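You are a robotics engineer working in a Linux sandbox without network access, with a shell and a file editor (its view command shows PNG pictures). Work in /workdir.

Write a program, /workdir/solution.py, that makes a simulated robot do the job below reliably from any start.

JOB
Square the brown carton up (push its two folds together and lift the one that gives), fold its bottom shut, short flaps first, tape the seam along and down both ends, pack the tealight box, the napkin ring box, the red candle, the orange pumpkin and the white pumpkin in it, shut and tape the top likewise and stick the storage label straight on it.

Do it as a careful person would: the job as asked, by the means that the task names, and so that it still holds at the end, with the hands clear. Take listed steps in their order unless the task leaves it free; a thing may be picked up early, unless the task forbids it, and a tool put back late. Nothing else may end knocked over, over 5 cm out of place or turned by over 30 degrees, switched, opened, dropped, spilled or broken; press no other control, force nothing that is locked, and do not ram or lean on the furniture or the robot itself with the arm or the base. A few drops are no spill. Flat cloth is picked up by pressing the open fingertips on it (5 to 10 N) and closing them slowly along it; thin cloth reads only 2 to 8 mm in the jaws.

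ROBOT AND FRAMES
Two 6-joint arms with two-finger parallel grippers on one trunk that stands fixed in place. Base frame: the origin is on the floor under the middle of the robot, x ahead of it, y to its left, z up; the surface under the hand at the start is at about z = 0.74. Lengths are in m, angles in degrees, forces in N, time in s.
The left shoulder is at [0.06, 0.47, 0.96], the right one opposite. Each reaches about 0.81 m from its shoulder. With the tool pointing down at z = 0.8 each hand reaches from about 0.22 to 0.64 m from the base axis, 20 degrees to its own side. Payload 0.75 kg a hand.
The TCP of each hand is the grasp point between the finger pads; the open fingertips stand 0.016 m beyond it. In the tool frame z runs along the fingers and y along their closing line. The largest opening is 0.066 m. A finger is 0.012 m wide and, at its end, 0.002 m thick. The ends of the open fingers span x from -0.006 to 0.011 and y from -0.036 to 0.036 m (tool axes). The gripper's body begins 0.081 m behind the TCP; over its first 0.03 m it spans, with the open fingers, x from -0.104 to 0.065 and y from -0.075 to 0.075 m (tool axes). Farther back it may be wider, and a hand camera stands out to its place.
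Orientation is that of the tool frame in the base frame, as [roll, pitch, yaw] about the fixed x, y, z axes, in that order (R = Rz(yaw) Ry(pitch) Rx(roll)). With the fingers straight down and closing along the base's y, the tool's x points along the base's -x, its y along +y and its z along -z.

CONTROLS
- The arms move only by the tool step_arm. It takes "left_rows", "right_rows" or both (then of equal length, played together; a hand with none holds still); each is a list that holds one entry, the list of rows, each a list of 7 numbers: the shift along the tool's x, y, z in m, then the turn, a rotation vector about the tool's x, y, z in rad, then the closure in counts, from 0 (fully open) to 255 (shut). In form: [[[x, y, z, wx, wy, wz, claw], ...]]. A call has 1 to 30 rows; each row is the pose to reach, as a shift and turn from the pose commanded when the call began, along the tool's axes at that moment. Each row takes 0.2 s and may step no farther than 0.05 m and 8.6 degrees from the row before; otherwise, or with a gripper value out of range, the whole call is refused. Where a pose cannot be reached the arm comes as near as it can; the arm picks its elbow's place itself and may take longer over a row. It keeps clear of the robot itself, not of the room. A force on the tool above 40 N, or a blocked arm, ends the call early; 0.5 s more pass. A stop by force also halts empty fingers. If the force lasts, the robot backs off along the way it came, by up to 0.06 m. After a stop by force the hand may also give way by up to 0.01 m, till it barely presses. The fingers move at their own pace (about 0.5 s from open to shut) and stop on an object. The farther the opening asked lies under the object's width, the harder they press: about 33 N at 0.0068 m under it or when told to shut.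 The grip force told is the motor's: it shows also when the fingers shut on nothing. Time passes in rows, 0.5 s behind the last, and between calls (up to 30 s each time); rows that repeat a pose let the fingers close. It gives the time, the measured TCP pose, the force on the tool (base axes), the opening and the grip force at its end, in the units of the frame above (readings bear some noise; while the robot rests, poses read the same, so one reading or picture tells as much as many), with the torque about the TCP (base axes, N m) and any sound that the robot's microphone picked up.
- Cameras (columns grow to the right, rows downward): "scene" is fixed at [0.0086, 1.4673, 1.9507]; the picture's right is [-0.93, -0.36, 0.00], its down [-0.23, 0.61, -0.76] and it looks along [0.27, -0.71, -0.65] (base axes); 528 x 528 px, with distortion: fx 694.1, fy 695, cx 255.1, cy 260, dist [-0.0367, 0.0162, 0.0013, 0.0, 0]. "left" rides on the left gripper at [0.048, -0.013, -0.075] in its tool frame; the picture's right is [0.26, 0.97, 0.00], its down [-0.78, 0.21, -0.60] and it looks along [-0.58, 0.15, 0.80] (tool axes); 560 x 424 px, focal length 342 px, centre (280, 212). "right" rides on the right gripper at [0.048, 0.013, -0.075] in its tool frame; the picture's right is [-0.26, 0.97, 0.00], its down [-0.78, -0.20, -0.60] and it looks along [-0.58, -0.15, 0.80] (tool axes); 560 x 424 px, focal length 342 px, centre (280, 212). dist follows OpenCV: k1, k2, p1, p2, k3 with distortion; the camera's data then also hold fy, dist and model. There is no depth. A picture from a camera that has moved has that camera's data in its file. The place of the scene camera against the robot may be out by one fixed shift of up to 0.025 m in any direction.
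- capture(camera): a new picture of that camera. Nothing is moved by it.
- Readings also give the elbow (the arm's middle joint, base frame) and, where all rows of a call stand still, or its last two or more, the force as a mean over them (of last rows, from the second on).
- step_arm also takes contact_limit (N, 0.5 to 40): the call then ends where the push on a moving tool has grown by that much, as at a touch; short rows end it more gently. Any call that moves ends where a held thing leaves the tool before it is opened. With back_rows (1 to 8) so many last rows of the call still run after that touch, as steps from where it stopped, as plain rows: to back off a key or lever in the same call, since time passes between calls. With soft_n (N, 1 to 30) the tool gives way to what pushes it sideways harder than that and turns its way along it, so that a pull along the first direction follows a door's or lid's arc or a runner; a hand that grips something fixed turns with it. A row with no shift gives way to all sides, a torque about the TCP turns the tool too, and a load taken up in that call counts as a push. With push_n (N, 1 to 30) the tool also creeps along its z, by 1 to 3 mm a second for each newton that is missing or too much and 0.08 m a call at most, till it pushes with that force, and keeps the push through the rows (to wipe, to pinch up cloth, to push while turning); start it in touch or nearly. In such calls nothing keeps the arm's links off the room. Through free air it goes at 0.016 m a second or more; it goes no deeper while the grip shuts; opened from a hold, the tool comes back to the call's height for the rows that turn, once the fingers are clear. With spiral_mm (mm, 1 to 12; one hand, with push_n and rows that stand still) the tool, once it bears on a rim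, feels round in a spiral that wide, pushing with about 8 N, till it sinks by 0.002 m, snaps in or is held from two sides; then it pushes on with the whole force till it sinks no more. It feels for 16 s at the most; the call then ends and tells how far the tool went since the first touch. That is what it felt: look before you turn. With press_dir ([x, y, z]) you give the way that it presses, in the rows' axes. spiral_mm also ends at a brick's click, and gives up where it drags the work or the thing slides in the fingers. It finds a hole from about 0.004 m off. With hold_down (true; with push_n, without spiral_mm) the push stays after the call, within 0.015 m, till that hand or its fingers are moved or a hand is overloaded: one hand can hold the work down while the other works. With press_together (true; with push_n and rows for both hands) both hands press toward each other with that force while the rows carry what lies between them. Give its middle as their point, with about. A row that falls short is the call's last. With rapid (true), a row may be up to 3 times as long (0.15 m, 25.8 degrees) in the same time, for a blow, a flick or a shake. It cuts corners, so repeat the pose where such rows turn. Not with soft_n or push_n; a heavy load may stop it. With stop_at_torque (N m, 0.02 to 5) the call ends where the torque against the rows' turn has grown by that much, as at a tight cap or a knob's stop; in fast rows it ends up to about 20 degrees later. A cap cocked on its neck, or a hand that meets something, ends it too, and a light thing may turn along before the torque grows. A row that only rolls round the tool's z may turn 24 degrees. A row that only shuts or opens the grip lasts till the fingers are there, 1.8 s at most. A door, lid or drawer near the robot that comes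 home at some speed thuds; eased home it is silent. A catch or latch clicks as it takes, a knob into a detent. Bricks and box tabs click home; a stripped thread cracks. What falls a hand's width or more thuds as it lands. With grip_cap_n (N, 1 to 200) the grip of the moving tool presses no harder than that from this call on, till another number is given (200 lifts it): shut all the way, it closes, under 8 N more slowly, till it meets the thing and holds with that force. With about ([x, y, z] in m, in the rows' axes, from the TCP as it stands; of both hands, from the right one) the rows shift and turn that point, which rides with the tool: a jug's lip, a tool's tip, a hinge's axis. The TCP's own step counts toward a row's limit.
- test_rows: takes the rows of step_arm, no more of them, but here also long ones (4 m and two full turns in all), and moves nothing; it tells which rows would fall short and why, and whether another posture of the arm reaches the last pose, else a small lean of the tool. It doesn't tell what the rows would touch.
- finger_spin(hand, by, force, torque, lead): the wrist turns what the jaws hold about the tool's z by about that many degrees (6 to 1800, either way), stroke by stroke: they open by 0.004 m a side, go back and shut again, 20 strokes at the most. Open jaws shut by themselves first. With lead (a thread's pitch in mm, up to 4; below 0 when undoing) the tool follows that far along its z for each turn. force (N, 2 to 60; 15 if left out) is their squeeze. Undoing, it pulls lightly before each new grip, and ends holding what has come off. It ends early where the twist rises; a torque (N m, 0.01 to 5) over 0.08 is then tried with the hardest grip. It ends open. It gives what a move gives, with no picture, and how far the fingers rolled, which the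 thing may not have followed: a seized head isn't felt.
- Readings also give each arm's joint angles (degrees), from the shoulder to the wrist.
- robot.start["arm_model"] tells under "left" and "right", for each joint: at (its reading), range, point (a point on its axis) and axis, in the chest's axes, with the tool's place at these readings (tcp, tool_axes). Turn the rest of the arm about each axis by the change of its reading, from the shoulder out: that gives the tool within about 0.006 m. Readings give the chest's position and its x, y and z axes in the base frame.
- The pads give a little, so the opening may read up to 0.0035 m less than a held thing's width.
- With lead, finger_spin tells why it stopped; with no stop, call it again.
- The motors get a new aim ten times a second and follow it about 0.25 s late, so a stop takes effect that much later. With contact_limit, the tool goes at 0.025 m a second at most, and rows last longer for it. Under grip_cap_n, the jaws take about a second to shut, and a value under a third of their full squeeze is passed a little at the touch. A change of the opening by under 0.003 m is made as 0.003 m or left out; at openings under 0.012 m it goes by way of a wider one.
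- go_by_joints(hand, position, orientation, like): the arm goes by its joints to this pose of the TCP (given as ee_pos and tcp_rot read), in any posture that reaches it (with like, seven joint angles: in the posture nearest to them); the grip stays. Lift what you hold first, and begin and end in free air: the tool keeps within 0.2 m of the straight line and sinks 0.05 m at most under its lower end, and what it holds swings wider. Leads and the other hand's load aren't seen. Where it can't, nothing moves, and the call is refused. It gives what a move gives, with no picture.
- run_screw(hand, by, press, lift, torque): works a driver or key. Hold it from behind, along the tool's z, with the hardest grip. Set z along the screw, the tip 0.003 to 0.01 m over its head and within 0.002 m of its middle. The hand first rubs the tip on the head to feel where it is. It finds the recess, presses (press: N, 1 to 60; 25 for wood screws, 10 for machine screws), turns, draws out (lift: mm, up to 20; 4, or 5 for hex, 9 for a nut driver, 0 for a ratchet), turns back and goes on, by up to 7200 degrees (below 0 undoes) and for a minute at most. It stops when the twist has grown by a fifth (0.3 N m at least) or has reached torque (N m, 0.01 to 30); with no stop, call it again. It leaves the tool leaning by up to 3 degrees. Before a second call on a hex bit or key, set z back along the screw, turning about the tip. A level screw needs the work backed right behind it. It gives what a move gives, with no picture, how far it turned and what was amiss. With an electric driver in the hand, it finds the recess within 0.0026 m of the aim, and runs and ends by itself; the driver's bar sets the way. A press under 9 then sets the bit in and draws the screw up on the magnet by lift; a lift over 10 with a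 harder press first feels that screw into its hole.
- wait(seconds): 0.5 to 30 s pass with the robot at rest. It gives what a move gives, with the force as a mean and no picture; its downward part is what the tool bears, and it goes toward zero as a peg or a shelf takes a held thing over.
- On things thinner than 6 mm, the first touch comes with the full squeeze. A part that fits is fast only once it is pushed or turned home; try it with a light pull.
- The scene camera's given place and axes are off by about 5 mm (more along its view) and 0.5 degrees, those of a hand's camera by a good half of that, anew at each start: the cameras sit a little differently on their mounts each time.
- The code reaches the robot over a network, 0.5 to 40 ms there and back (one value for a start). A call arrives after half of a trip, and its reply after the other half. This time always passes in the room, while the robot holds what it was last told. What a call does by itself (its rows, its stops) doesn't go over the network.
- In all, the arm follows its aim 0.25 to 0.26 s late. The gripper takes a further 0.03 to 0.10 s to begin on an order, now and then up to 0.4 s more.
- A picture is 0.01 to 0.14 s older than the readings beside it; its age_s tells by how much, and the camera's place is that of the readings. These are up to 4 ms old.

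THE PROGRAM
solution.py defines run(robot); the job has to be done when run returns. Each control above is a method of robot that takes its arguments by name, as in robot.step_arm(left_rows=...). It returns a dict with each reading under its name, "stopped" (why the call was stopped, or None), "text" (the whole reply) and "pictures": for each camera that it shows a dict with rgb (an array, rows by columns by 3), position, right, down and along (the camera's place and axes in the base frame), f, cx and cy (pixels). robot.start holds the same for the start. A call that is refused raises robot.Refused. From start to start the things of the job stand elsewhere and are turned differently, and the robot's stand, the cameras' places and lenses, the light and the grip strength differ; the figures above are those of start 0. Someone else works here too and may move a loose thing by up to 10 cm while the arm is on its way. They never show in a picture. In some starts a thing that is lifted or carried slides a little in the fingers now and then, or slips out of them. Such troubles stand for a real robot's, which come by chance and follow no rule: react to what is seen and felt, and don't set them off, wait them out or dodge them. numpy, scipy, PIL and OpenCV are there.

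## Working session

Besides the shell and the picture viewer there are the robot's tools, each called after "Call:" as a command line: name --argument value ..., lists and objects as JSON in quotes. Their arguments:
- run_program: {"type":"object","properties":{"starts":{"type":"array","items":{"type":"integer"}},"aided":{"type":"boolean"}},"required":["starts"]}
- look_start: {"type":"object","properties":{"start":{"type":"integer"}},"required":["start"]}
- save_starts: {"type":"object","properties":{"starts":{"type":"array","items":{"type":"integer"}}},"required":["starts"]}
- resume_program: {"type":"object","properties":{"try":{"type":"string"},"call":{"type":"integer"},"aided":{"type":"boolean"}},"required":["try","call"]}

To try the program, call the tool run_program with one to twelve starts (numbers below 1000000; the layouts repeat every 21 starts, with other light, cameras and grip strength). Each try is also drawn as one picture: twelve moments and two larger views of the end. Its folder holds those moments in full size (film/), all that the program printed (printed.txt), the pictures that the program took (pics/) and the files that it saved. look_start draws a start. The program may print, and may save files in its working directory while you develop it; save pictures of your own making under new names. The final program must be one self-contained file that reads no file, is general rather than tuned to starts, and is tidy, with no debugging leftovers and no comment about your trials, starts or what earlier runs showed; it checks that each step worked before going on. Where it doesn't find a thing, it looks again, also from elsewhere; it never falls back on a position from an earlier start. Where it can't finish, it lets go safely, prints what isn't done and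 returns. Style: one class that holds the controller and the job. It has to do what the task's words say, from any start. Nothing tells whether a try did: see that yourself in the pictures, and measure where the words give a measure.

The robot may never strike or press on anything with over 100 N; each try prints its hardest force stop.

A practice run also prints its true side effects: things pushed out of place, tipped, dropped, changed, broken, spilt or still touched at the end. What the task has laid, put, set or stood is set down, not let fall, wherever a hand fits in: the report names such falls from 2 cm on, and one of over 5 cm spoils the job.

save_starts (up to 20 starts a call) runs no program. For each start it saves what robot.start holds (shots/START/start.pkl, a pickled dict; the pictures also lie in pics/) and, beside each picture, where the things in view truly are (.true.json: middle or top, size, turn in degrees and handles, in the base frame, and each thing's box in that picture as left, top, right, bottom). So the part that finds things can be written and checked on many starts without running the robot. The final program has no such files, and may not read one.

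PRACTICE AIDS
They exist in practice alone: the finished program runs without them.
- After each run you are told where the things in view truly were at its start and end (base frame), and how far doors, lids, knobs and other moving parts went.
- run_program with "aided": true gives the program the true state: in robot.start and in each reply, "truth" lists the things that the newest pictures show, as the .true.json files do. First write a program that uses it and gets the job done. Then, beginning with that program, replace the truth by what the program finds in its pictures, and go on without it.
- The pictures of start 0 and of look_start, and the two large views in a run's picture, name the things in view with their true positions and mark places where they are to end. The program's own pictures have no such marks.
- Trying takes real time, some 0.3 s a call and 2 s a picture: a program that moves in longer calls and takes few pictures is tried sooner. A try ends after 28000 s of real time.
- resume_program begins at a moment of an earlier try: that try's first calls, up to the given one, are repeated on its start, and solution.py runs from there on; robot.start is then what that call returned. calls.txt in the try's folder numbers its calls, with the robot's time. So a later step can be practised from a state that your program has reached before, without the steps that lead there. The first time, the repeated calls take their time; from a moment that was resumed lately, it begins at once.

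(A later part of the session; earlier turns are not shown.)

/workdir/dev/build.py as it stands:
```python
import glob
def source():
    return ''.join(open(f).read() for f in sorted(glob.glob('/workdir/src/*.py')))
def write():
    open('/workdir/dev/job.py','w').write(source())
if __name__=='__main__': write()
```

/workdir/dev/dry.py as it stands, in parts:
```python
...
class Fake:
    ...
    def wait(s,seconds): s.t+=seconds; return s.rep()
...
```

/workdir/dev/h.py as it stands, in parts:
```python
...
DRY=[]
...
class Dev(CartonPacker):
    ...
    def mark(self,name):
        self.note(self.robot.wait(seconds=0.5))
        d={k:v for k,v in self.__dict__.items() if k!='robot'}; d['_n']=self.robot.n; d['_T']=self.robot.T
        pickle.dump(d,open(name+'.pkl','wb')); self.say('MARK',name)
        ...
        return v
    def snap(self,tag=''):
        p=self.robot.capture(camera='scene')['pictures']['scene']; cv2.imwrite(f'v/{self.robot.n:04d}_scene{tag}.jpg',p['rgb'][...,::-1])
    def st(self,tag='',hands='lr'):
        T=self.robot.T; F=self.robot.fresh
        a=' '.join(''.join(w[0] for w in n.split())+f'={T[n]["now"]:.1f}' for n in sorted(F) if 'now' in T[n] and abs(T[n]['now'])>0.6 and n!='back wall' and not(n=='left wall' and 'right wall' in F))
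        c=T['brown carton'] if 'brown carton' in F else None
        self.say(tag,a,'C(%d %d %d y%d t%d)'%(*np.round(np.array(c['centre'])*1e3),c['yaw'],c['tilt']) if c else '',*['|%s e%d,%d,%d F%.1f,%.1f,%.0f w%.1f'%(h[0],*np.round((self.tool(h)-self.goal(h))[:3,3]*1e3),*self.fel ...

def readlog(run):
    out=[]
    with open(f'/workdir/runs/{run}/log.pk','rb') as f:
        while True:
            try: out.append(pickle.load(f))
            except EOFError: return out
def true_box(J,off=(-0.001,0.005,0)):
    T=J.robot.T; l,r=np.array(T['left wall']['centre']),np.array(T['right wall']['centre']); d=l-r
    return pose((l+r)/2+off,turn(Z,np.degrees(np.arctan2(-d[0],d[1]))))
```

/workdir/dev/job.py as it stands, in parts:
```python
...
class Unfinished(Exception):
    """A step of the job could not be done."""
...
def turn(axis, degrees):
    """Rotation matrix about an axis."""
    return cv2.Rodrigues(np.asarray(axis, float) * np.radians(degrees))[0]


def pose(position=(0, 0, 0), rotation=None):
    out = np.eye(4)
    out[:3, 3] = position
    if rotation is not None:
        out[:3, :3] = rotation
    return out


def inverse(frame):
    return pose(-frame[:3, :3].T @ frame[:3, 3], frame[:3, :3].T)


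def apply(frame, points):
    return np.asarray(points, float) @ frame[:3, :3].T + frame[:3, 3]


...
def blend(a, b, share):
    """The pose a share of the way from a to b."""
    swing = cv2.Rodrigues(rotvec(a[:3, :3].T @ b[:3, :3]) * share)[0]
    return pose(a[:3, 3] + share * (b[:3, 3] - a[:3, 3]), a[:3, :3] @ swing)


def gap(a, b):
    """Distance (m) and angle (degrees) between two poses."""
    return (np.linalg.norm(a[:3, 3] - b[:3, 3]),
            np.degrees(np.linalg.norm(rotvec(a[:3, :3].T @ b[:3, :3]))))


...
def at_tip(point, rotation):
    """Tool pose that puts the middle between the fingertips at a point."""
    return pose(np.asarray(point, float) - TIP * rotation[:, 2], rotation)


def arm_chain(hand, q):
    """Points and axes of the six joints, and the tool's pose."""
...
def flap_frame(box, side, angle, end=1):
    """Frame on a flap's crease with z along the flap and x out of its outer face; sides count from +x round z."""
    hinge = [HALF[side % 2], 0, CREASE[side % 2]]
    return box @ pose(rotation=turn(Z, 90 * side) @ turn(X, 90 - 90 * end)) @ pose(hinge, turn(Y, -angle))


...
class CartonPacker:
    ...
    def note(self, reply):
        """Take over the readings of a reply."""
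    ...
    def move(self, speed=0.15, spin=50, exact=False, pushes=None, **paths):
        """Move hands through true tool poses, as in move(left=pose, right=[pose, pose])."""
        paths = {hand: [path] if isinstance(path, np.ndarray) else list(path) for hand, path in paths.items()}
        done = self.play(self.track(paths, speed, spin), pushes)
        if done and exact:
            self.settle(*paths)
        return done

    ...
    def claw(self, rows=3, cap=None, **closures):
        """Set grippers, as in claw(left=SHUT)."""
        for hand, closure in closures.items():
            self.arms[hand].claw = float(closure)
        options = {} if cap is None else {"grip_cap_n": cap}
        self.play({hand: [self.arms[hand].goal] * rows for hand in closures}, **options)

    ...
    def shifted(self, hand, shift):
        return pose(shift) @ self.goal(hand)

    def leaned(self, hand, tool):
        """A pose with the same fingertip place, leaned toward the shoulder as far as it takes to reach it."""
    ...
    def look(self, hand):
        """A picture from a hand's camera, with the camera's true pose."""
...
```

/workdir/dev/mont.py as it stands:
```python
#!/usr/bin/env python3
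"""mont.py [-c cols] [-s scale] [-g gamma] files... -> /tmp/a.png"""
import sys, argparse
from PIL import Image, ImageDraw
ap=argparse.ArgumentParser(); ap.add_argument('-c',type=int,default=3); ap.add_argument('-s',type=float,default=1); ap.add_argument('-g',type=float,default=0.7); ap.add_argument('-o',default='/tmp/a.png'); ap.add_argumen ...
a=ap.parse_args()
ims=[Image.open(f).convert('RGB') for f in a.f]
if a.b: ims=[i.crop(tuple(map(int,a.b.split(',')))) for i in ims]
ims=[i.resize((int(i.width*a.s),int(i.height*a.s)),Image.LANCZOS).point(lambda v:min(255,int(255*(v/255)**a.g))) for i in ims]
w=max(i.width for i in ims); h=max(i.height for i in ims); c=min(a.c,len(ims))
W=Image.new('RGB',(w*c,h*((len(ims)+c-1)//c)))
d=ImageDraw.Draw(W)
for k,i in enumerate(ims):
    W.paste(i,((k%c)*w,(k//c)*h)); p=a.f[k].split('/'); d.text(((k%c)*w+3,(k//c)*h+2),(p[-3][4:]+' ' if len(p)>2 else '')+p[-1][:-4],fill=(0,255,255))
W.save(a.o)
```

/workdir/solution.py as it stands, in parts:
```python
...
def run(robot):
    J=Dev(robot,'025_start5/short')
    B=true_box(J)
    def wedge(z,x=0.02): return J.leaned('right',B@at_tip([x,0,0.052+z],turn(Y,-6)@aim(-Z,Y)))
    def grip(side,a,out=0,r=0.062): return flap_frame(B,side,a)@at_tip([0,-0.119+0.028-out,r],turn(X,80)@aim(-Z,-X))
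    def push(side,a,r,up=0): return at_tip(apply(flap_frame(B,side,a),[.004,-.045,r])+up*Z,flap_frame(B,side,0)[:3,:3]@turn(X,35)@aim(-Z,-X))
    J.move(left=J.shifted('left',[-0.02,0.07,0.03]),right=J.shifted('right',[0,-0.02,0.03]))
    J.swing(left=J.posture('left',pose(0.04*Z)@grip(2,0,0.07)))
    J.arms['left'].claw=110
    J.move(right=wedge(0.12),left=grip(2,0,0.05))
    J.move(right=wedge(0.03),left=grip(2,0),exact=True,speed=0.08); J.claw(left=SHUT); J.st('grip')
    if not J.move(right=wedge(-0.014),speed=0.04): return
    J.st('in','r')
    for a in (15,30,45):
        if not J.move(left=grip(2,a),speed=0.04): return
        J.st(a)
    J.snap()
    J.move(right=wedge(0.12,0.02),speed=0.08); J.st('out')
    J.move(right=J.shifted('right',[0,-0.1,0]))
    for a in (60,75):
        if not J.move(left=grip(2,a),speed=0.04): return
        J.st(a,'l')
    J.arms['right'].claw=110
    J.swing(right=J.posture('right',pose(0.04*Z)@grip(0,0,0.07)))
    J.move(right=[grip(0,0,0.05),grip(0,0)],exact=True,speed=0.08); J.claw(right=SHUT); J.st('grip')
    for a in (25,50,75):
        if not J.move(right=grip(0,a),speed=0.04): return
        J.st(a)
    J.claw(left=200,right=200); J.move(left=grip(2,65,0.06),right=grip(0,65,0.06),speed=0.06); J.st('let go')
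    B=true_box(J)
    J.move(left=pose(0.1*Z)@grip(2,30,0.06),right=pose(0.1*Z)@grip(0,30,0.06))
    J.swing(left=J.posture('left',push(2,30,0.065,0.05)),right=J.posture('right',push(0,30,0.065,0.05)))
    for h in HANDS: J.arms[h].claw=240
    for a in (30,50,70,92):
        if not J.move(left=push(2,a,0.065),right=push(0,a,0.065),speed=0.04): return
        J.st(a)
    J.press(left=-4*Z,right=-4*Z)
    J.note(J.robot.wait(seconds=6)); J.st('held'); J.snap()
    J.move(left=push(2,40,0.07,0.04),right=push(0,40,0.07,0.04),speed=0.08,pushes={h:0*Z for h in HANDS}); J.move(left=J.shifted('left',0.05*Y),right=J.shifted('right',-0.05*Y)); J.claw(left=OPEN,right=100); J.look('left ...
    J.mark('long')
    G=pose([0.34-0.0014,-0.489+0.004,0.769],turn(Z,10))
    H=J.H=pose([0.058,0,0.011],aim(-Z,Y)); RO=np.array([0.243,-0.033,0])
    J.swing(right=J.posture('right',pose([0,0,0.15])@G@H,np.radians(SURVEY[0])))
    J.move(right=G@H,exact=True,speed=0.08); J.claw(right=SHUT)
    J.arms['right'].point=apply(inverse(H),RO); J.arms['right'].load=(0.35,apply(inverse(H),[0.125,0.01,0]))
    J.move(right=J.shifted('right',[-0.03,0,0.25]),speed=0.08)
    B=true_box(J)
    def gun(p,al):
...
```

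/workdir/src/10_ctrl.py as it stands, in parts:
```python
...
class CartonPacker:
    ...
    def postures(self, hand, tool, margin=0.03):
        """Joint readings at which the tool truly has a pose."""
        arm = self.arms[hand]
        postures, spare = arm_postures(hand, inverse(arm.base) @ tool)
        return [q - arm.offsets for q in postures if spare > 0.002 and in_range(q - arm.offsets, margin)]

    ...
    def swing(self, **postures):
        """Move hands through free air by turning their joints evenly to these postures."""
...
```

```bash
cd /workdir && cat >> src/10_ctrl.py <<'EOF'
    def follow(self, hand, q, path):
        """Postures along a path of poses, beginning with q at the first; None if the arm cannot follow."""
        chain = [q]
        for start, end in zip(path, path[1:]):
            distance, angle = gap(start, end)
            steps = int(max(distance / 0.03, angle / 10)) + 1
            for step in range(1, steps + 1):
                found = [q for q in self.postures(hand, blend(start, end, step / steps))
                         if np.abs(q - chain[-1]).max() < 0.7]
                if not found:
                    return None
                chain.append(found[0])
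        return chain

    def posture_for(self, hand, path):
        """The nearest posture at a path's first pose from which the arm can follow the whole path."""
        found = [q for q in self.postures(hand, path[0]) if self.follow(hand, q, path)]
        if not found:
            raise Unfinished(f"the {hand} hand cannot work at {np.round(path[0][:3, 3], 3)}")
        return min(found, key=lambda q: np.abs(q - self.arms[hand].goal).sum())

EOF
sed -i "s/J.posture('right',pose(0.04\*Z)@grip(0,0,0.07))/J.posture_for('right',[pose(0.04*Z)@grip(0,0,0.07),grip(0,0),grip(0,75)])/; s/J.posture('left',pose(0.04\*Z)@grip(2,0,0.07))/J.posture_for('left',[pose(0.04*Z)@grip(2,0,0.07),grip(2,0),grip(2,75)])/" solution.py; python3 - <<'EOF'
s=open('/workdir/dev/h.py').read()
s=s.replace("    def snap(self","""    def swing(self,**k):
        if DRY:
            for h,q in k.items(): print('swing',h,np.degrees(self.arms[h].goal).round(),np.degrees(q).round())
        return super().swing(**k)
    def snap(self""")
open('/workdir/dev/h.py','w').write(s)
EOF
python3 dev/dry.py -v 2>&1 | grep -v '^\[' | tail -12
```

```text
dry ok 81
resumed 126 170.9 0.0
swing left [ 38.  22.  64.  18.  82. -55.] [  25.    8.  117.   92.   67. -121.]
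swing right [40. 15. 70. -6. 78. 44.] [  5.  21.  97. -98. -75.  62.]
swing left [ 24.  12. 101.  86.  73. -79.] [ 48.  25.  62.  26.  69. -49.]
swing right [  8.  10. 104. -94. -69.  36.] [  31.   25.   61. -154.  -72.  121.]
swing right [  26.   18.   76. -152.  -68.  113.] [ -0.   1. 114.  -3.  66. -11.]
swing right [ -0. -10. 106.  -3.  85. -11.] [  55.  -11.  136. -112.   67.  -52.]
swing left [ 42.  19.  73.  29.  67. -57.] [ 41.  31.  56.  33.  69. -58.]
{'name': 'red tape gun', 'centre': [0.429, -0.456, 0.769], 'size': [0.307, 0.125, 0.058], 'yaw': 10.0, 'tilt': 0, 'foot_top_z': [0.74, 0.798], 'handles': [[0.34, -0.489, 0.769]]}
```

Call:
resume_program --try "025_start5" --call 126 --aided true

```text
start 5: the program crashed; ended at 200 s after 21 calls; force stops 1, the hardest at 40 N; side effects: decor carton front bottom is still touched; picture: runs/029_start5/film.png
truly, at the start (base frame, m): brown carton middle [0.45, -0.015, 0.742], turned -90.0 degrees; tealight box middle [0.5, 0.196, 0.758], turned 86.0 degrees; brown carton inside top [0.4, -0.015, 0.828], turned -90.0 degrees; napkin ring box middle [0.525, 0.389, 0.76], turned -142.0 degrees; red candle middle [0.638, 0.074, 0.761], turned 150.0 degrees; orange pumpkin middle [0.412, 0.186, 0.762], turned -51.0 degrees; white pumpkin middle [0.377, 0.388, 0.762], turned 151.0 degrees; storage label middle [0.675, -0.44, 0.815], turned -90.0 degrees; brown carton back bottom flap middle [0.351, -0.185, 0.752], turned to 0.0 degrees (shut 90.0, open 0.0); brown carton front bottom flap middle [0.351, -0.015, 0.742], turned to 0.0 degrees (shut 90.0, open 0.0); brown carton right bottom flap middle [0.355, -0.22, 0.745], turned to -0.0 degrees (shut 90.0, open 0.0); brown carton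 left bottom flap middle [0.355, 0.02, 0.749], turned to 0.0 degrees (shut 90.0, open 0.0); brown carton back wall middle [0.45, -0.185, 0.752], turned to 178.0 degrees (shut 90.0, open 0.0); brown carton left wall middle [0.45, 0.02, 0.749], turned to 2.0 degrees (shut 90.0, open 0.0); brown carton right wall middle [0.45, -0.22, 0.745], turned to 2.0 degrees (shut 90.0, open 0.0); brown carton back top flap middle [0.549, -0.185, 0.752], turned to 0.0 degrees (shut 90.0, open 0.0)
truly, at the end (base frame, m): brown carton middle [0.344, -0.073, 0.905], turned -93.0 degrees; brown carton inside top [0.435, -0.076, 0.944], turned -93.0 degrees; napkin ring box middle [0.525, 0.389, 0.76], turned -142.0 degrees; red candle middle [0.638, 0.074, 0.761], turned 150.0 degrees; white pumpkin middle [0.377, 0.388, 0.762], turned 151.0 degrees; storage label middle [0.675, -0.44, 0.815], turned -90.0 degrees; brown carton right bottom flap middle [0.431, -0.152, 0.95], turned to 88.9 degrees (shut 90.0, open 0.0); brown carton left bottom flap middle [0.441, 0.006, 0.946], turned to 86.6 degrees (shut 90.0, open 0.0); brown carton front bottom flap middle [0.389, -0.072, 0.98], turned to 57.0 degrees (shut 90.0, open 0.0); brown carton left wall middle [0.436, 0.047, 0.89], turned to 91.8 degrees (shut 90.0, open 0.0); brown carton back bottom flap middle [0.528, -0.073, 0.983], turned to -0.4 degrees (shut 90.0, open 0.0); brown carton right wall middle [0.424, -0.196, 0.9], turned to 91.8 degrees (shut 90.0, open 0.0); brown carton back wall middle [0.516, -0.076, 0.885], turned to 88.2 degrees (shut 90.0, open 0.0); brown carton right top flap middle [0.413, -0.199, 0.805], turned to -0.0 degrees (shut 90.0, open 0.0); brown carton back top flap middle [0.506, -0.08, 0.787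], turned to -0.9 degrees (shut 90.0, open 0.0); brown carton front top flap middle [0.332, -0.076, 0.807], turned to -1.1 degrees (shut 90.0, open 0.0)
truly, parts that move: brown carton back bottom flap turns from 90 (shut) to 0 (open) degrees: 0 at the start, -0.4 to 4.6 on the way, -0.4 at the end; brown carton front bottom flap turns from 90 (shut) to 0 (open) degrees: 0 at the start, -1.4 to 57.3 on the way, 57 at the end; brown carton right bottom flap turns from 90 (shut) to 0 (open) degrees: -0 at the start, -0 to 104.1 on the way, 88.9 at the end; brown carton left bottom flap turns from 90 (shut) to 0 (open) degrees: 0 at the start, 0 to 99.8 on the way, 86.6 at the end; brown carton back wall turns from 90 (shut) to 0 (open) degrees: 178 at the start, 87.8 to 178 on the way, 88.2 at the end; brown carton left wall turns from 90 (shut) to 0 (open) degrees: 2 at the start, 2 to 92.2 on the way, 91.8 at the end; brown carton right wall turns from 90 (shut) to 0 (open) degrees: 2 at the start, 2 to 92.2 on the way, 91.8 at the end; brown carton back top flap turns from 90 (shut) to 0 (open) degrees: 0 at the start, -2 to 3.1 on the way, -0.9 at the end
resumed 126 170.9 170.9
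[131 181s] grip fbf=-0.8 ftf=1.7 lbf=79.7 rbf=84.1 rw=89.2 C(345 -50 881 y-95 t90) |l e1,0,-1 F0.6,-0.6,1 w2.4 |r e0,1,1 F0.6,1.0,3 w65.9
[132 182s] in fbf=-0.7 ftf=1.6 lbf=96.0 rbf=98.1 rw=89.2 C(345 -50 881 y-95 t90) |r e0,1,-1 F-2.2,-1.9,12 w64.8
[133 183s] 15 fbf=11.0 ftf=1.5 lbf=96.6 rbf=98.7 rw=89.4 C(346 -51 883 y-95 t91) |l e-1,0,1 F1.0,-1.8,1 w2.5 |r e1,0,0 F-1.8,-1.6,12 w65.0
[134 185s] 30 fbf=23.0 ftf=1.5 lbf=96.9 rbf=99.0 rw=89.4 C(346 -52 884 y-95 t91) |l e-2,-1,4 F2.1,-3.7,2 w2.9 |r e2,-1,-1 F-1.5,-1.6,10 w65.1
[135 186s] 45 btf=2.6 fbf=27.2 ftf=0.9 lbf=98.8 rbf=100.2 rw=90.7 C(349 -54 882 y-98 t90) |l e-4,-4,9 F0.9,-2.7,2 w5.3 |r e7,-6,-4 F-0.9,-2.3,10 w65.2
[137] !! step_arm stopped in row 5 (right hand): the force on the tool passed its limit at 40 N (the readings are from after the stop); the commanded pose is now the measured one []
[137 187s] out btf=2.3 fbf=27.5 ftf=0.9 lbf=99.8 rbf=101.1 rw=91.1 C(347 -54 882 y-99 t90) |l e-4,-4,9 F0.7,-2.6,2 w5.2 |r e0,0,0 F-0.1,-0.1,6 w65.2
[139 190s] 60 btf=2.3 fbf=24.1 ftf=-0.7 lbf=94.4 rbf=99.0 rw=87.6 C(317 -85 893 y-106 t90) |l e-31,-30,24 F-0.5,-11.1,4 w8.7
[140 191s] 75 btf=3.1 fbf=29.0 ftf=-1.9 lbf=94.3 rbf=101.7 rw=87.7 C(318 -87 895 y-108 t90) |l e-28,-33,36 F0.7,-12.6,8 w11.9
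[141] !! step_arm stopped in row 5 (right hand): the arm was blocked; the commanded pose is now the measured one []
[146 199s] grip btf=-0.9 fbf=57.3 lbf=86.6 rbf=89.0 rw=91.9 C(353 -76 909 y-89 t97) |l e1,-11,27 F4.4,-8.2,8 w2.7 |r e-33,39,-5 F1.6,1.4,3 w0.0
[147 200s] 25 btf=-0.9 fbf=57.0 lbf=86.6 rbf=88.9 rw=91.8 C(344 -73 905 y-93 t96) |l e-2,-14,27 F3.7,-8.5,7 w2.8 |r e-30,32,-3 F-0.6,-2.1,3 w0.0
Traceback (most recent call last):
  File "solution.py", line 29, in run
    if not J.move(right=grip(0,a),speed=0.04): return
           ~~~~~~^^^^^^^^^^^^^^^^^^^^^^^^^^^^
  File "/workdir/dev/job.py", line 375, in move
    done = self.play(self.track(paths, speed, spin), pushes)
                     ~~~~~~~~~~^^^^^^^^^^^^^^^^^^^^
  File "/workdir/dev/job.py", line 367, in track
    raise Unfinished(f"the {hand} wrist cannot follow the way to {np.round(end[:3, 3], 3)}")
job.Unfinished: the right wrist cannot follow the way to [ 0.459 -0.163  0.979]
```

```bash
cd /workdir && ls runs/029_start5/film runs/029_start5/v; python3 - <<'EOF'
import sys; sys.path.insert(0,'/workdir/dev')
from h import *
for r in readlog('029_start5'):
    n,t,sent,read,goal,push,F,M,w=r['right']; print(n,t,(arm_chain('right',read)[2][:3,3]*1e3).round(),(sent[:3,3]*1e3).round(),np.degrees(read).round(),F,w)
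EOF
python3 dev/mont.py -c 3 -s 1.6 -b 60,100,340,400 runs/029_start5/v/0136*.jpg runs/029_start5/film/0[89]* 
```

```text
runs/029_start5/film:
00_170s.png
01_170s.png
02_179s.png
03_179s.png
04_179s.png
05_186s.png
06_186s.png
07_196s.png
08_196s.png
09_196s.png
10_200s.png
11_200s.png

runs/029_start5/v:
0136_scene.jpg
127 172.1 [ 427. -181. 1049.] [ 426. -182. 1069.] [ 32.  13.  77.  15.  78. -56.] [-0.2  0.7 -2.2] 0.0659
128 175.2 [ 427. -181. 1049.] [ 426. -182. 1069.] [ 32.  13.  77.  15.  78. -56.] [ 0.3  1.5 -2.6] 0.0659
129 177.6 [ 450.  -66. 1068.] [ 450.  -66. 1078.] [49. 34. 40. -8. 90. 52.] [-5.7 -6.6 -4.5] 0.0659
130 179.3 [452. -63. 982.] [454. -63. 989.] [49. 44. 37. -8. 94. 52.] [-6.7 -7.6 -2.8] 0.0659
131 180.6 [452. -63. 982.] [454. -63. 989.] [49. 44. 37. -8. 94. 52.] [-6.5 -7.4 -2.2] 0.0659
132 182.3 [453. -62. 936.] [454. -63. 941.] [49. 47. 41. -8. 90. 53.] [-2.4 -1.9  0.8] 0.0648
133 183.4 [454. -63. 936.] [454. -63. 941.] [49. 46. 42. -8. 90. 53.] [-1.8 -1.6  1.1] 0.065
134 184.6 [454. -64. 936.] [454. -63. 941.] [49. 46. 42. -8. 90. 53.] [-1.8 -2.9  1.3] 0.0651
135 185.7 [460. -69. 933.] [454. -63. 941.] [48. 47. 42. -8. 90. 53.] [ 1.7 -1.2 -1.1] 0.0652
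137 187.2 [459. -70. 931.] [ 448.  -68. 1095.] [48. 46. 43. -8. 89. 53.] [1.5 3.  0.2] 0.0652
138 188.5 [ 421. -114.  949.] [ 460. -169.  948.] [47. 27. 74. -5. 73. 49.] [ 3.4 26.1  2.4] 0.0624
139 189.6 [ 424. -118.  950.] [ 460. -169.  948.] [46. 26. 74. -6. 73. 48.] [ 1.3 22.4  2.9] 0.0624
140 190.7 [ 429. -125.  949.] [ 460. -169.  948.] [45. 26. 74. -6. 73. 50.] [ 2.4 20.7 -2. ] 0.0631
141 192.2 [ 511. -125.  964.] [ 500. -237. 1046.] [ 43.  25.  78. -19.  50.  50.] [-2.4 -2.9 -1.2] 0.0372
142 195.6 [ 511. -180. 1007.] [ 502. -163. 1005.] [  12.   27.   94.   88.   70. -121.] [-5.  -5.7  0. ] 0.0377
143 196.3 [ 511. -179. 1000.] [ 487. -151.  989.] [  12.   28.   94.   89.   70. -122.] [ 3.5 -7.3  4.8] 0.0379
144 197.0 [ 509. -178.  997.] [ 473. -139.  986.] [  12.   28.   94.   89.   70. -122.] [  4.8 -10.8   4.7] 0.0384
145 197.7 [ 508. -178.  994.] [ 461. -128.  992.] [  12.   28.   94.   88.   70. -122.] [ 12.  -12.1   0.9] 0.0386
146 199.0 [ 465. -127.  991.] [ 461. -128.  992.] [  20.   28.   94.   87.   71. -121.] [ 1.3  0.5 -0.6] 0.0
147 200.3 [ 440. -130.  989.] [ 433. -127.  992.] [  21.   23.  105.   94.   67. -154.] [ 7.9  2.  -1.1] 0.0
```

View /tmp/a.png

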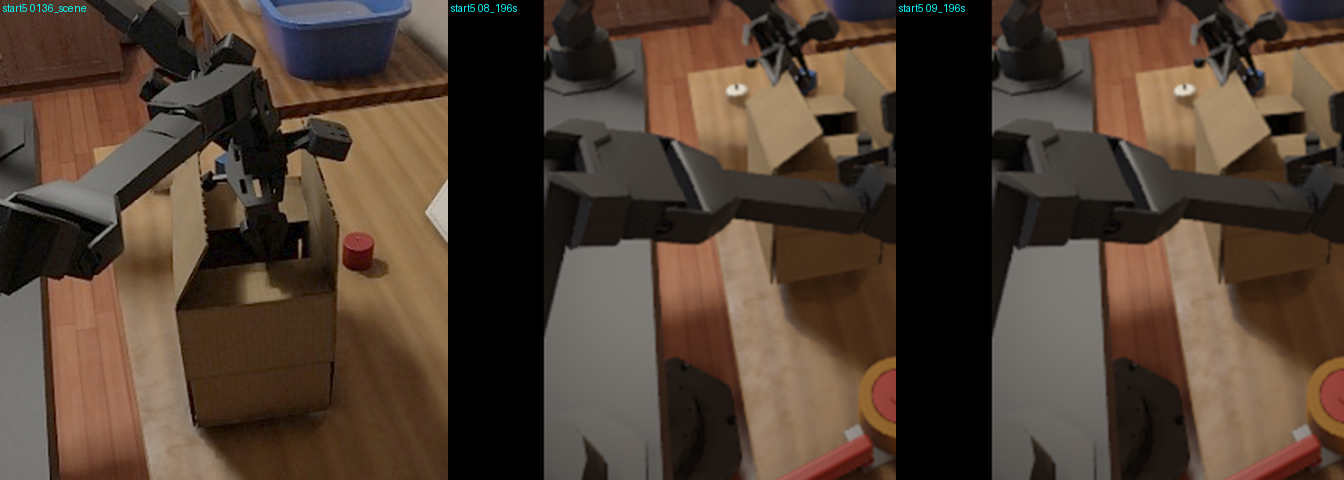

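```bash
cd /workdir
python3 - <<'EOF'
s=open('solution.py').read()
a=s.index("    def wedge"); b=s.index("    J.mark('long')")
new='''    def wedge(z,x=0.002): return J.leaned('right',B@at_tip([x,0,0.052+z],turn(Y,-10)@aim(-Z,Y)))
    FACE=np.array([0.002,0.015,TIP-0.03])
    def edge(side,a,end,up=0):
        p=apply(inverse(B)@flap_frame(B,side,a),[0,0,FLAP]); p[1]=0.119*end; p[2]+=up+0.002
        R=aim([0,-end*np.cos(0.314),-np.sin(0.314)],-Z*end); return B@pose(p-R@(FACE*[1,end,1]),R)
    J.move(left=J.shifted('left',[-0.02,0.07,0.03]),right=J.shifted('right',[0,-0.02,0.03]))
    J.arms['left'].claw=250; J.arms['left'].point=FACE
    J.swing(left=J.posture_for('left',[pose([0,0.03,0])@edge(0,0,1,0.05),edge(0,0,1),edge(0,90,1)]))
    J.move(right=wedge(0.12),left=edge(0,0,1,0.03))
    J.move(right=wedge(0.03),left=edge(0,0,1,0.008),exact=True,speed=0.08); J.st('over')
    if not J.move(right=wedge(-0.017),speed=0.04): return
    J.st('in','r')
    for a in (0,15,30,45):
        if not J.move(left=edge(0,a,1),speed=0.03,pushes={'left':-(5+a/18)*Z}): return
        J.st(a)
    J.snap()
    if not J.move(right=wedge(0.12),speed=0.08): return
    J.st('out')
    J.move(right=J.shifted('right',[0,-0.1,0]))
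    for a in (60,75,89):
        if not J.move(left=edge(0,a,1),speed=0.04,pushes={'left':-(5+a/18)*Z}): return
        J.st(a,'l')
    J.arms['right'].claw=250; J.arms['right'].point=FACE*[1,-1,1]
    J.swing(right=J.posture_for('right',[pose([0,-0.03,0])@edge(2,0,-1,0.05),edge(2,0,-1),edge(2,90,-1)]))
    J.move(right=edge(2,0,-1,0.008),exact=True,speed=0.08)
    for a in (0,15,30,45,60,75,89):
        if not J.move(right=edge(2,a,-1),left=edge(0,min(89,145-a),1),speed=0.04,pushes={'right':-(5+a/18)*Z,'left':-min(10,(95-a)/4)*Z}): return
        J.st(a)
    J.note(J.robot.wait(seconds=5)); J.st('held'); J.snap()
    J.move(left=edge(0,50,1,0.03),right=[edge(2,70,-1),edge(2,50,-1,0.03)],speed=0.08,pushes={h:0*Z for h in HANDS}); J.move(left=J.shifted('left',[0,.03,.05]),right=J.shifted('right',[0,-.05,.05])); J.claw(left=OPEN,right=100); J.look('left'); J.look('right'); J.st('off')
    for h in HANDS: J.arms[h].point=TIP*Z
'''
s=s[:a]+new+s[b:]
open('solution.py','w').write(s)
EOF
python3 dev/dry.py -v 2>&1 | grep -v '^\[' | tail -12
```

```text
dry ok 65
resumed 126 170.9 0.0
swing left [ 38.  22.  64.  18.  82. -55.] [24. 37. 56. 71. 70.  5.]
swing right [ 44.  15.  70. -10.  82.  47.] [ 22. -10. 123.  79.  61. -18.]
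swing right [ 14.   0. 112.  76.  68. -18.] [ -0.   1. 114.  -3.  66. -11.]
swing right [ -0. -10. 106.  -3.  85. -11.] [  55.  -11.  136. -112.   67.  -52.]
swing left [27. 23. 79. 75. 65. -4.] [ 41.  31.  56.  33.  69. -58.]
{'name': 'red tape gun', 'centre': [0.429, -0.456, 0.769], 'size': [0.307, 0.125, 0.058], 'yaw': 10.0, 'tilt': 0, 'foot_top_z': [0.74, 0.798], 'handles': [[0.34, -0.489, 0.769]]}
```

Call:
resume_program --try "025_start5" --call 126 --aided true

```text
start 5: the program ran to its end; ended at 242 s after 51 calls; force stops 0; side effects: decor carton back bottom is still touched; decor carton front bottom is still touched; tape gun is still touched; picture: runs/030_start5/film.png
truly, at the start (base frame, m): brown carton middle [0.45, -0.015, 0.742], turned -90.0 degrees; tealight box middle [0.5, 0.196, 0.758], turned 86.0 degrees; brown carton inside top [0.4, -0.015, 0.828], turned -90.0 degrees; napkin ring box middle [0.525, 0.389, 0.76], turned -142.0 degrees; red candle middle [0.638, 0.074, 0.761], turned 150.0 degrees; orange pumpkin middle [0.412, 0.186, 0.762], turned -51.0 degrees; white pumpkin middle [0.377, 0.388, 0.762], turned 151.0 degrees; storage label middle [0.675, -0.44, 0.815], turned -90.0 degrees; brown carton back bottom flap middle [0.351, -0.185, 0.752], turned to 0.0 degrees (shut 90.0, open 0.0); brown carton front bottom flap middle [0.351, -0.015, 0.742], turned to 0.0 degrees (shut 90.0, open 0.0); brown carton right bottom flap middle [0.355, -0.22, 0.745], turned to -0.0 degrees (shut 90.0, open 0.0); brown carton left bottom flap middle [0.355, 0.02, 0.749], turned to 0.0 degrees (shut 90.0, open 0.0); brown carton back wall middle [0.45, -0.185, 0.752], turned to 178.0 degrees (shut 90.0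, open 0.0); brown carton left wall middle [0.45, 0.02, 0.749], turned to 2.0 degrees (shut 90.0, open 0.0); brown carton right wall middle [0.45, -0.22, 0.745], turned to 2.0 degrees (shut 90.0, open 0.0); brown carton back top flap middle [0.549, -0.185, 0.752], turned to 0.0 degrees (shut 90.0, open 0.0)
truly, at the end (base frame, m): brown carton middle [0.351, -0.034, 0.881], turned -87.0 degrees; brown carton inside top [0.438, -0.029, 0.931], turned -87.0 degrees; napkin ring box middle [0.525, 0.389, 0.76], turned -142.0 degrees; red candle middle [0.638, 0.074, 0.761], turned 150.0 degrees; white pumpkin middle [0.377, 0.388, 0.762], turned 151.0 degrees; storage label middle [0.675, -0.44, 0.815], turned -90.0 degrees; brown carton left bottom flap middle [0.432, 0.048, 0.933], turned to 90.0 degrees (shut 90.0, open 0.0); red tape gun middle [0.457, -0.281, 1.055], turned -21.0 degrees; brown carton front bottom flap middle [0.394, -0.031, 0.937], turned to 89.9 degrees (shut 90.0, open 0.0); brown carton back bottom flap middle [0.482, -0.031, 0.937], turned to 90.3 degrees (shut 90.0, open 0.0); brown carton right bottom flap middle [0.444, -0.109, 0.933], turned to 90.0 degrees (shut 90.0, open 0.0); brown carton front top flap middle [0.354, -0.034, 0.783], turned to 4.2 degrees (shut 90.0, open 0.0); brown carton right wall middle [0.445, -0.153, 0.881], turned to 88.4 degrees (shut 90.0, open 0.0); brown carton back top flap middle [0.526, -0.028, 0.783], turned to -2.0 degrees (shut 90.0, open 0.0); brown carton right top flap middle [0.445, -0.153, 0.786], turned to -0.0 degrees (shut 90.0, open 0.0); label feeder middle [0.701, -0.44, 0.777], turned -90.0 degrees
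truly, parts that move: brown carton back bottom flap turns from 90 (shut) to 0 (open) degrees: 0 at the start, -0.4 to 90.3 on the way, 90.3 at the end; brown carton front bottom flap turns from 90 (shut) to 0 (open) degrees: 0 at the start, -1.4 to 89.9 on the way, 89.9 at the end; brown carton right bottom flap turns from 90 (shut) to 0 (open) degrees: -0 at the start, -0 to 104 on the way, 90 at the end; brown carton left bottom flap turns from 90 (shut) to 0 (open) degrees: 0 at the start, 0 to 94.7 on the way, 90 at the end; brown carton back wall turns from 90 (shut) to 0 (open) degrees: 178 at the start, 90.8 to 178 on the way, 91.6 at the end; brown carton left wall turns from 90 (shut) to 0 (open) degrees: 2 at the start, 2 to 89.2 on the way, 88.4 at the end; brown carton right wall turns from 90 (shut) to 0 (open) degrees: 2 at the start, 2 to 89.2 on the way, 88.4 at the end; brown carton back top flap turns from 90 (shut) to 0 (open) degrees: 0 at the start, -2 to 5.3 on the way, -2 at the end
,4 w1.4
[144 194s] 89 bbf=90.3 btf=4.8 fbf=-1.4 lbf=90.0 rbf=90.0 rw=88.2 C(355 -50 881 y-92 t90) |l e2,-1,-6 F1.2,-1.1,5 w0.7
[147 200s] 0 bbf=90.3 btf=4.9 lbf=90.0 rbf=90.0 rw=88.2 C(355 -50 881 y-92 t90) |l e2,-1,-6 F2.1,-2.0,7 w0.7 |r e2,-1,-3 F0.4,-0.2,3 w1.5
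[148 201s] 15 bbf=90.3 btf=5.3 fbf=12.3 lbf=90.0 rbf=90.0 rw=88.1 C(356 -50 881 y-92 t90) |l e3,-1,-5 F3.5,-3.5,8 w0.6 |r e1,1,-1 F2.2,2.7,6 w1.3
[149 202s] 30 bbf=90.3 btf=5.3 fbf=26.1 lbf=90.0 rbf=90.0 rw=88.0 C(356 -50 881 y-92 t90) |l e3,-1,-5 F3.2,-3.2,8 w0.6 |r e0,2,1 F2.9,4.0,5 w1.0
[150 204s] 45 bbf=90.3 btf=5.1 fbf=41.8 lbf=90.0 rbf=90.0 rw=88.0 C(356 -50 881 y-92 t90) |l e2,-1,-5 F3.3,-3.4,8 w0.6 |r e1,2,1 F4.4,5.3,5 w0.7
[151 205s] 60 bbf=90.0 fbf=59.8 ftf=3.0 lbf=89.7 rbf=89.7 rw=88.5 C(353 -51 881 y-93 t90) |l e0,0,-11 F2.7,-2.9,3 w0.7 |r e0,2,-2 F3.5,4.4,5 w0.8
[152 206s] 75 bbf=90.3 btf=3.6 fbf=69.1 lbf=90.0 rbf=90.0 rw=88.0 C(358 -53 891 y-90 t90) |l e1,2,-16 F1.2,-1.1,-3 w0.0 |r e8,-4,5 F5.4,3.4,9 w0.0
[153 207s] 89 bbf=90.3 btf=4.2 fbf=71.8 lbf=90.0 rbf=90.0 rw=88.0 C(365 -49 902 y-90 t90) |l e-1,-2,-12 F1.5,-2.1,-5 w0.0 |r e13,-8,19 F8.2,4.1,15 w0.0
[154 212s] held bbf=90.3 btf=4.3 fbf=71.9 lbf=90.0 rbf=90.0 rw=88.0 C(365 -49 902 y-90 t90) |l e-1,-2,-12 F1.0,-1.6,-6 w0.0 |r e13,-7,19 F8.2,4.1,15 w0.0
[160 218s] off bbf=53.0 fbf=40.4 ftf=1.4 lbf=88.3 rbf=88.7 rw=88.4 C(356 -34 881 y-87 t90) |l e0,-1,2 F1.0,-1.0,1 w65.9 |r e0,0,1 F0.2,0.3,0 w40.3
[161 219s] MARK long
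[  47.3467   -6.5327  130.6998 -123.9964   54.7446  -45.8499]
[169 236s] 0.09 bbf=58.3 fbf=56.7 ftf=1.4 lbf=88.8 rbf=88.8 rw=88.4 C(356 -34 881 y-87 t90) |l e-1,-2,5 F0.3,-0.6,4 w65.9
[170 237s] 0.07 bbf=70.4 fbf=70.5 ftf=1.4 lbf=89.2 rbf=89.2 rw=88.4 C(356 -34 881 y-87 t90) |l e0,-3,10 F-0.5,0.5,8 w65.8
[171 238s] 0.063 bbf=73.8 fbf=74.5 ftf=1.4 lbf=89.3 rbf=89.3 rw=88.4 C(356 -34 881 y-87 t90) |l e2,-3,13 F-2.7,3.4,12 w65.7
[172 240s] 8 bbf=87.8 fbf=87.5 ftf=2.8 lbf=89.7 rbf=89.7 rw=88.4 C(353 -34 881 y-87 t90) |l e-2,-2,0 F-1.8,2.0,20 w65.1
[173 241s] 14 bbf=90.3 fbf=89.9 ftf=4.2 lbf=90.0 rbf=90.0 rw=88.4 C(351 -34 881 y-87 t90) |l e-4,-2,-3 F-2.2,2.2,24 w65.7
[176 241s]  bbf=90.3 btf=-2.0 fbf=89.9 ftf=4.2 lbf=90.0 rbf=90.0 rw=88.4 C(351 -34 881 y-87 t90) |l e-4,-2,-3 F-2.2,2.2,24 w65.7 |r e1,2,-2 F1.1,0.6,-2 w21.7
{'name': 'red tape gun', 'centre': [0.457, -0.281, 1.055], 'size': [0.307, 0.125, 0.058], 'yaw': -22.0, 'tilt': 91, 'foot_top_z': [0.9, 1.209], 'handles': [[0.455, -0.263, 1.148]]}
[177 242s] MARK held
```

```bash
cd /workdir
head -12 runs/030_start5/printed.txt; python3 dev/mont.py -c 3 runs/030_start5/v/017[456]*.jpg
```

```text
resumed 126 170.9 170.9
[133 181s] over fbf=-1.4 ftf=1.7 lbf=79.7 rbf=84.2 rw=89.2 C(346 -50 881 y-95 t90) |l e0,0,1 F1.6,-1.2,3 w2.1 |r e0,-1,2 F-1.9,-2.2,5 w65.9
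[134 182s] in fbf=-1.4 ftf=1.5 lbf=94.7 rbf=103.4 rw=89.2 C(346 -49 881 y-95 t90) |r e1,-2,0 F0.3,0.1,1 w65.9
[135 183s] 0 fbf=-1.4 ftf=1.5 lbf=94.7 rbf=103.5 rw=89.2 C(346 -49 881 y-95 t90) |l e0,0,-5 F0.3,0.0,3 w1.4 |r e1,-2,0 F0.5,0.3,2 w65.9
[136 185s] 15 bbf=7.8 fbf=-1.4 ftf=2.6 lbf=93.8 rbf=103.7 rw=89.2 C(344 -49 881 y-93 t90) |l e5,4,-3 F1.1,0.2,5 w1.4 |r e-1,0,0 F0.1,0.3,3 w65.8
[137 186s] 30 bbf=15.1 btf=-0.8 fbf=-1.4 ftf=4.1 lbf=92.4 rbf=104.0 rw=89.0 C(341 -49 881 y-92 t90) |l e9,6,4 F3.1,-1.0,10 w1.0 |r e-1,0,0 F-0.2,0.1,5 w65.7
[138 187s] 45 bbf=27.6 btf=-0.8 fbf=-1.4 ftf=4.2 lbf=92.3 rbf=103.9 rw=89.0 C(341 -50 881 y-92 t90) |l e9,5,11 F2.8,-0.8,12 w0.4 |r e-1,0,0 F0.1,0.4,3 w65.8
[140 190s] out bbf=28.2 fbf=-1.4 ftf=3.8 lbf=83.0 rbf=86.6 rw=89.0 C(342 -50 881 y-92 t90) |l e9,5,10 F2.6,-0.6,12 w0.6 |r e0,0,-2 F1.3,1.3,-1 w65.9
[142 192s] 60 bbf=53.6 btf=4.9 fbf=-1.4 lbf=86.6 rbf=88.5 rw=88.6 C(351 -49 881 y-92 t90) |l e3,2,4 F1.8,-0.9,8 w1.1
[143 193s] 75 bbf=79.9 btf=4.7 fbf=-1.4 lbf=88.9 rbf=89.5 rw=88.2 C(355 -50 881 y-92 t90) |l e0,-1,-11 F0.4,-0.4,4 w1.4
[144 194s] 89 bbf=90.3 btf=4.8 fbf=-1.4 lbf=90.0 rbf=90.0 rw=88.2 C(355 -50 881 y-92 t90) |l e2,-1,-6 F1.2,-1.1,5 w0.7
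[147 200s] 0 bbf=90.3 btf=4.9 lbf=90.0 rbf=90.0 rw=88.2 C(355 -50 881 y-92 t90) |l e2,-1,-6 F2.1,-2.0,7 w0.7 |r e2,-1,-3 F0.4,-0.2,3 w1.5
```

View /tmp/a.png

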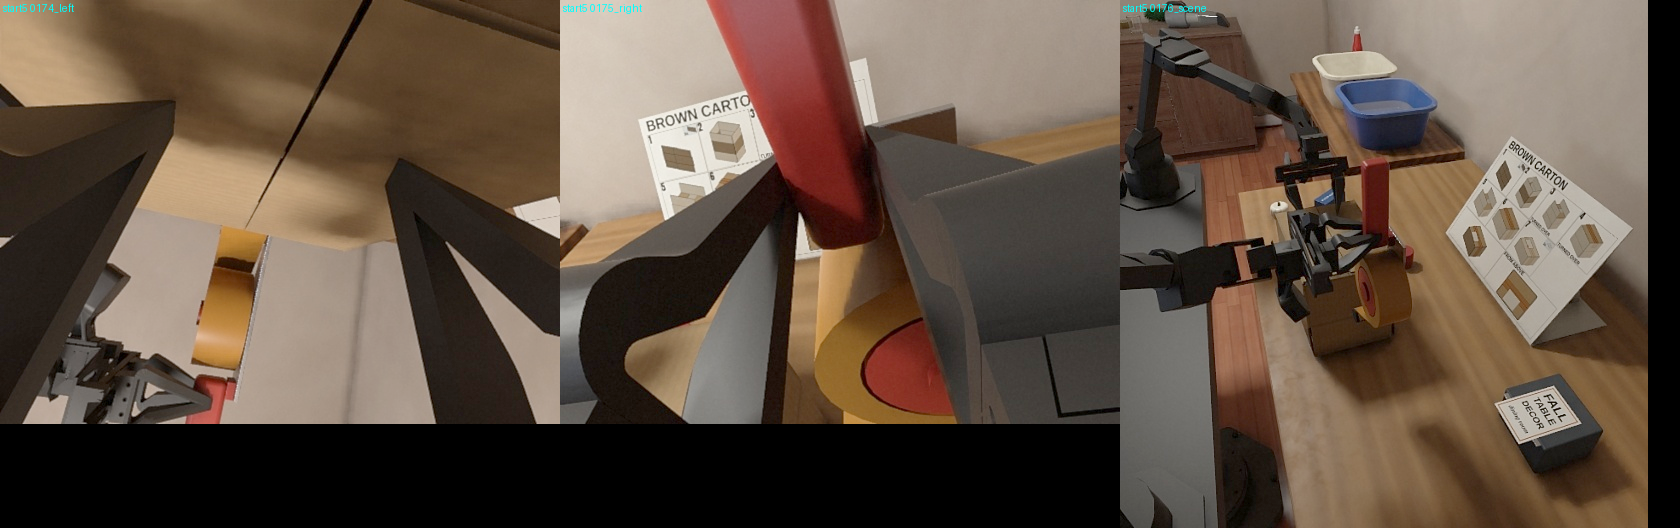

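```bash
cd /workdir && cat > solution.py <<'EOF'
import sys; sys.path.insert(0,'/workdir/dev')
from h import *
def run(robot):
    J=Dev(robot,'030_start5/held')
    B=true_box(J); H=J.H; RO=np.array([0.243,-0.033,0]); known=set(J.robot.T)
    def gun(y,z,al):
        R=turn(X,-al)@np.column_stack([-Z,-Y,-X]); return B@pose(np.array([-0.003,y,z])-R@RO,R)@H
    def go(y,z,al,F=(0,0),look=False):
        ok=J.move(right=gun(y,z,al),speed=0.04,pushes={'right':B[:3,:3]@[0,*F]})
        if look: J.look('left'); J.snap()
        g=J.robot.T['red tape gun']
        J.st((y,z,al),'r'); print('   ',g['centre'],g['size'],[J.robot.T[k] for k in set(J.robot.T)-known if 'tape' in k])
        return ok
    go(-0.15,0.008,-10); go(-0.136,0.008,-10,(2,0)); go(-0.136,0.008,-10,(5,0),True)
    go(-0.136,0.06,-10,(4,0),True); go(-0.132,0.07,-10,(3,-3)); go(-0.12,0.074,-10,(0,-5))
    go(-0.05,0.074,-10,(0,-5),True); go(-0.03,0.11,-10,(0,0),True)
    J.mark('t')
EOF
python3 dev/dry.py 2>&1 | tail -3
```

```text
dry ok 11
```

Call:
resume_program --try "030_start5" --call 177 --aided true

```text
start 5: the program ran to its end; ended at 254 s after 17 calls; force stops 0; side effects: decor carton back bottom is still touched; decor carton front bottom is still touched; tape gun is still touched; picture: runs/031_start5/film.png
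truly, at the start (base frame, m): brown carton middle [0.45, -0.015, 0.742], turned -90.0 degrees; tealight box middle [0.5, 0.196, 0.758], turned 86.0 degrees; brown carton inside top [0.4, -0.015, 0.828], turned -90.0 degrees; napkin ring box middle [0.525, 0.389, 0.76], turned -142.0 degrees; red candle middle [0.638, 0.074, 0.761], turned 150.0 degrees; orange pumpkin middle [0.412, 0.186, 0.762], turned -51.0 degrees; white pumpkin middle [0.377, 0.388, 0.762], turned 151.0 degrees; storage label middle [0.675, -0.44, 0.815], turned -90.0 degrees; brown carton back bottom flap middle [0.351, -0.185, 0.752], turned to 0.0 degrees (shut 90.0, open 0.0); brown carton front bottom flap middle [0.351, -0.015, 0.742], turned to 0.0 degrees (shut 90.0, open 0.0); brown carton right bottom flap middle [0.355, -0.22, 0.745], turned to -0.0 degrees (shut 90.0, open 0.0); brown carton left bottom flap middle [0.355, 0.02, 0.749], turned to 0.0 degrees (shut 90.0, open 0.0); brown carton back wall middle [0.45, -0.185, 0.752], turned to 178.0 degrees (shut 90.0, open 0.0); brown carton left wall middle [0.45, 0.02, 0.749], turned to 2.0 degrees (shut 90.0, open 0.0); brown carton right wall middle [0.45, -0.22, 0.745], turned to 2.0 degrees (shut 90.0, open 0.0); brown carton back top flap middle [0.549, -0.185, 0.752], turned to 0.0 degrees (shut 90.0, open 0.0)
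truly, at the end (base frame, m): brown carton middle [0.351, -0.033, 0.881], turned -87.0 degrees; brown carton inside top [0.437, -0.028, 0.931], turned -87.0 degrees; napkin ring box middle [0.525, 0.389, 0.76], turned -142.0 degrees; red candle middle [0.638, 0.074, 0.761], turned 150.0 degrees; white pumpkin middle [0.377, 0.388, 0.762], turned 151.0 degrees; storage label middle [0.675, -0.44, 0.815], turned -90.0 degrees; brown carton left bottom flap middle [0.432, 0.048, 0.933], turned to 90.0 degrees (shut 90.0, open 0.0); red tape gun middle [0.441, -0.135, 1.118], turned 95.0 degrees; brown carton front bottom flap middle [0.394, -0.031, 0.937], turned to 90.0 degrees (shut 90.0, open 0.0); brown carton back bottom flap middle [0.481, -0.03, 0.937], turned to 90.3 degrees (shut 90.0, open 0.0); brown carton back wall middle [0.524, -0.028, 0.881], turned to 91.6 degrees (shut 90.0, open 0.0); brown carton right bottom flap middle [0.443, -0.109, 0.933], turned to 90.0 degrees (shut 90.0, open 0.0); brown carton front top flap middle [0.354, -0.033, 0.783], turned to 4.3 degrees (shut 90.0, open 0.0); brown carton right wall middle [0.445, -0.152, 0.881], turned to 88.4 degrees (shut 90.0, open 0.0); brown carton back top flap middle [0.526, -0.028, 0.783], turned to -2.1 degrees (shut 90.0, open 0.0); brown carton right top flap middle [0.445, -0.152, 0.786], turned to -0.0 degrees (shut 90.0, open 0.0)
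truly, parts that move: brown carton back bottom flap turns from 90 (shut) to 0 (open) degrees: 0 at the start, -0.4 to 90.3 on the way, 90.3 at the end; brown carton front bottom flap turns from 90 (shut) to 0 (open) degrees: 0 at the start, -1.4 to 90 on the way, 90 at the end; brown carton right bottom flap turns from 90 (shut) to 0 (open) degrees: -0 at the start, -0 to 104 on the way, 90 at the end; brown carton left bottom flap turns from 90 (shut) to 0 (open) degrees: 0 at the start, 0 to 94.7 on the way, 90 at the end; brown carton back wall turns from 90 (shut) to 0 (open) degrees: 178 at the start, 90.8 to 178 on the way, 91.6 at the end; brown carton left wall turns from 90 (shut) to 0 (open) degrees: 2 at the start, 2 to 89.2 on the way, 88.4 at the end; brown carton right wall turns from 90 (shut) to 0 (open) degrees: 2 at the start, 2 to 89.2 on the way, 88.4 at the end; brown carton back top flap turns from 90 (shut) to 0 (open) degrees: 0 at the start, -2.1 to 5.3 on the way, -2.1 at the end
resumed 177 241.7 241.7
[178 244s] (-0.15, 0.008, -10) bbf=90.3 fbf=89.9 ftf=4.2 lbf=90.0 rbf=90.0 rw=88.4 C(351 -34 881 y-87 t90) |r e1,-1,-4 F3.2,1.6,-3 w21.7
    [0.447, -0.259, 1.02] [0.307, 0.125, 0.058] []
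[179 244s] (-0.136, 0.008, -10) bbf=90.3 fbf=89.9 ftf=4.2 lbf=90.0 rbf=90.0 rw=88.4 C(351 -34 881 y-87 t90) |r e-1,3,-2 F2.7,0.3,-3 w21.7
    [0.444, -0.24, 1.022] [0.307, 0.125, 0.058] []
[180] !! step_arm None ['heard: rip']
[182 245s] (-0.136, 0.008, -10) bbf=90.3 fbf=89.9 ftf=4.2 lbf=90.0 rbf=90.0 rw=88.4 C(351 -34 881 y-87 t90) |r e-4,9,-2 F-1.0,-4.3,-1 w22.1
    [0.442, -0.236, 1.022] [0.307, 0.125, 0.058] []
[183] !! step_arm None ['heard: rip']
[185 247s] (-0.136, 0.06, -10) bbf=90.3 fbf=90.0 ftf=4.2 lbf=90.0 rbf=90.0 rw=88.4 C(351 -34 881 y-87 t90) |r e-4,12,-3 F0.8,-1.9,-1 w22.3
    [0.442, -0.233, 1.073] [0.307, 0.125, 0.058] []
[186 248s] (-0.132, 0.07, -10) bbf=90.3 fbf=90.0 ftf=4.2 lbf=90.0 rbf=90.0 rw=88.4 C(351 -34 881 y-87 t90) |r e-4,12,-7 F2.1,0.3,-1 w22.3
    [0.441, -0.229, 1.078] [0.307, 0.125, 0.058] []
[187 249s] (-0.12, 0.074, -10) bbf=90.3 fbf=90.0 ftf=4.2 lbf=90.0 rbf=90.0 rw=88.4 C(351 -34 881 y-87 t90) |r e1,2,-11 F1.5,0.8,-1 w21.7
    [0.445, -0.227, 1.078] [0.307, 0.125, 0.058] []
[188] !! step_arm None ['heard: rip']
[190 252s] (-0.05, 0.074, -10) bbf=90.3 btf=-2.0 fbf=90.0 ftf=4.2 lbf=90.0 rbf=90.0 rw=88.4 C(351 -34 881 y-87 t90) |r e13,-13,-2 F-0.1,-4.6,1 w24.8
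    [0.453, -0.186, 1.091] [0.307, 0.125, 0.058] []
[191] !! step_arm None ['heard: snap']
[193 253s] (-0.03, 0.11, -10) bbf=90.3 fbf=90.0 ftf=4.3 lbf=90.0 rbf=90.0 rw=88.4 C(351 -33 881 y-87 t90) |r e2,1,-3 F1.5,1.0,-3 w21.7
    [0.441, -0.135, 1.119] [0.307, 0.125, 0.058] []
[194 254s] MARK t
```

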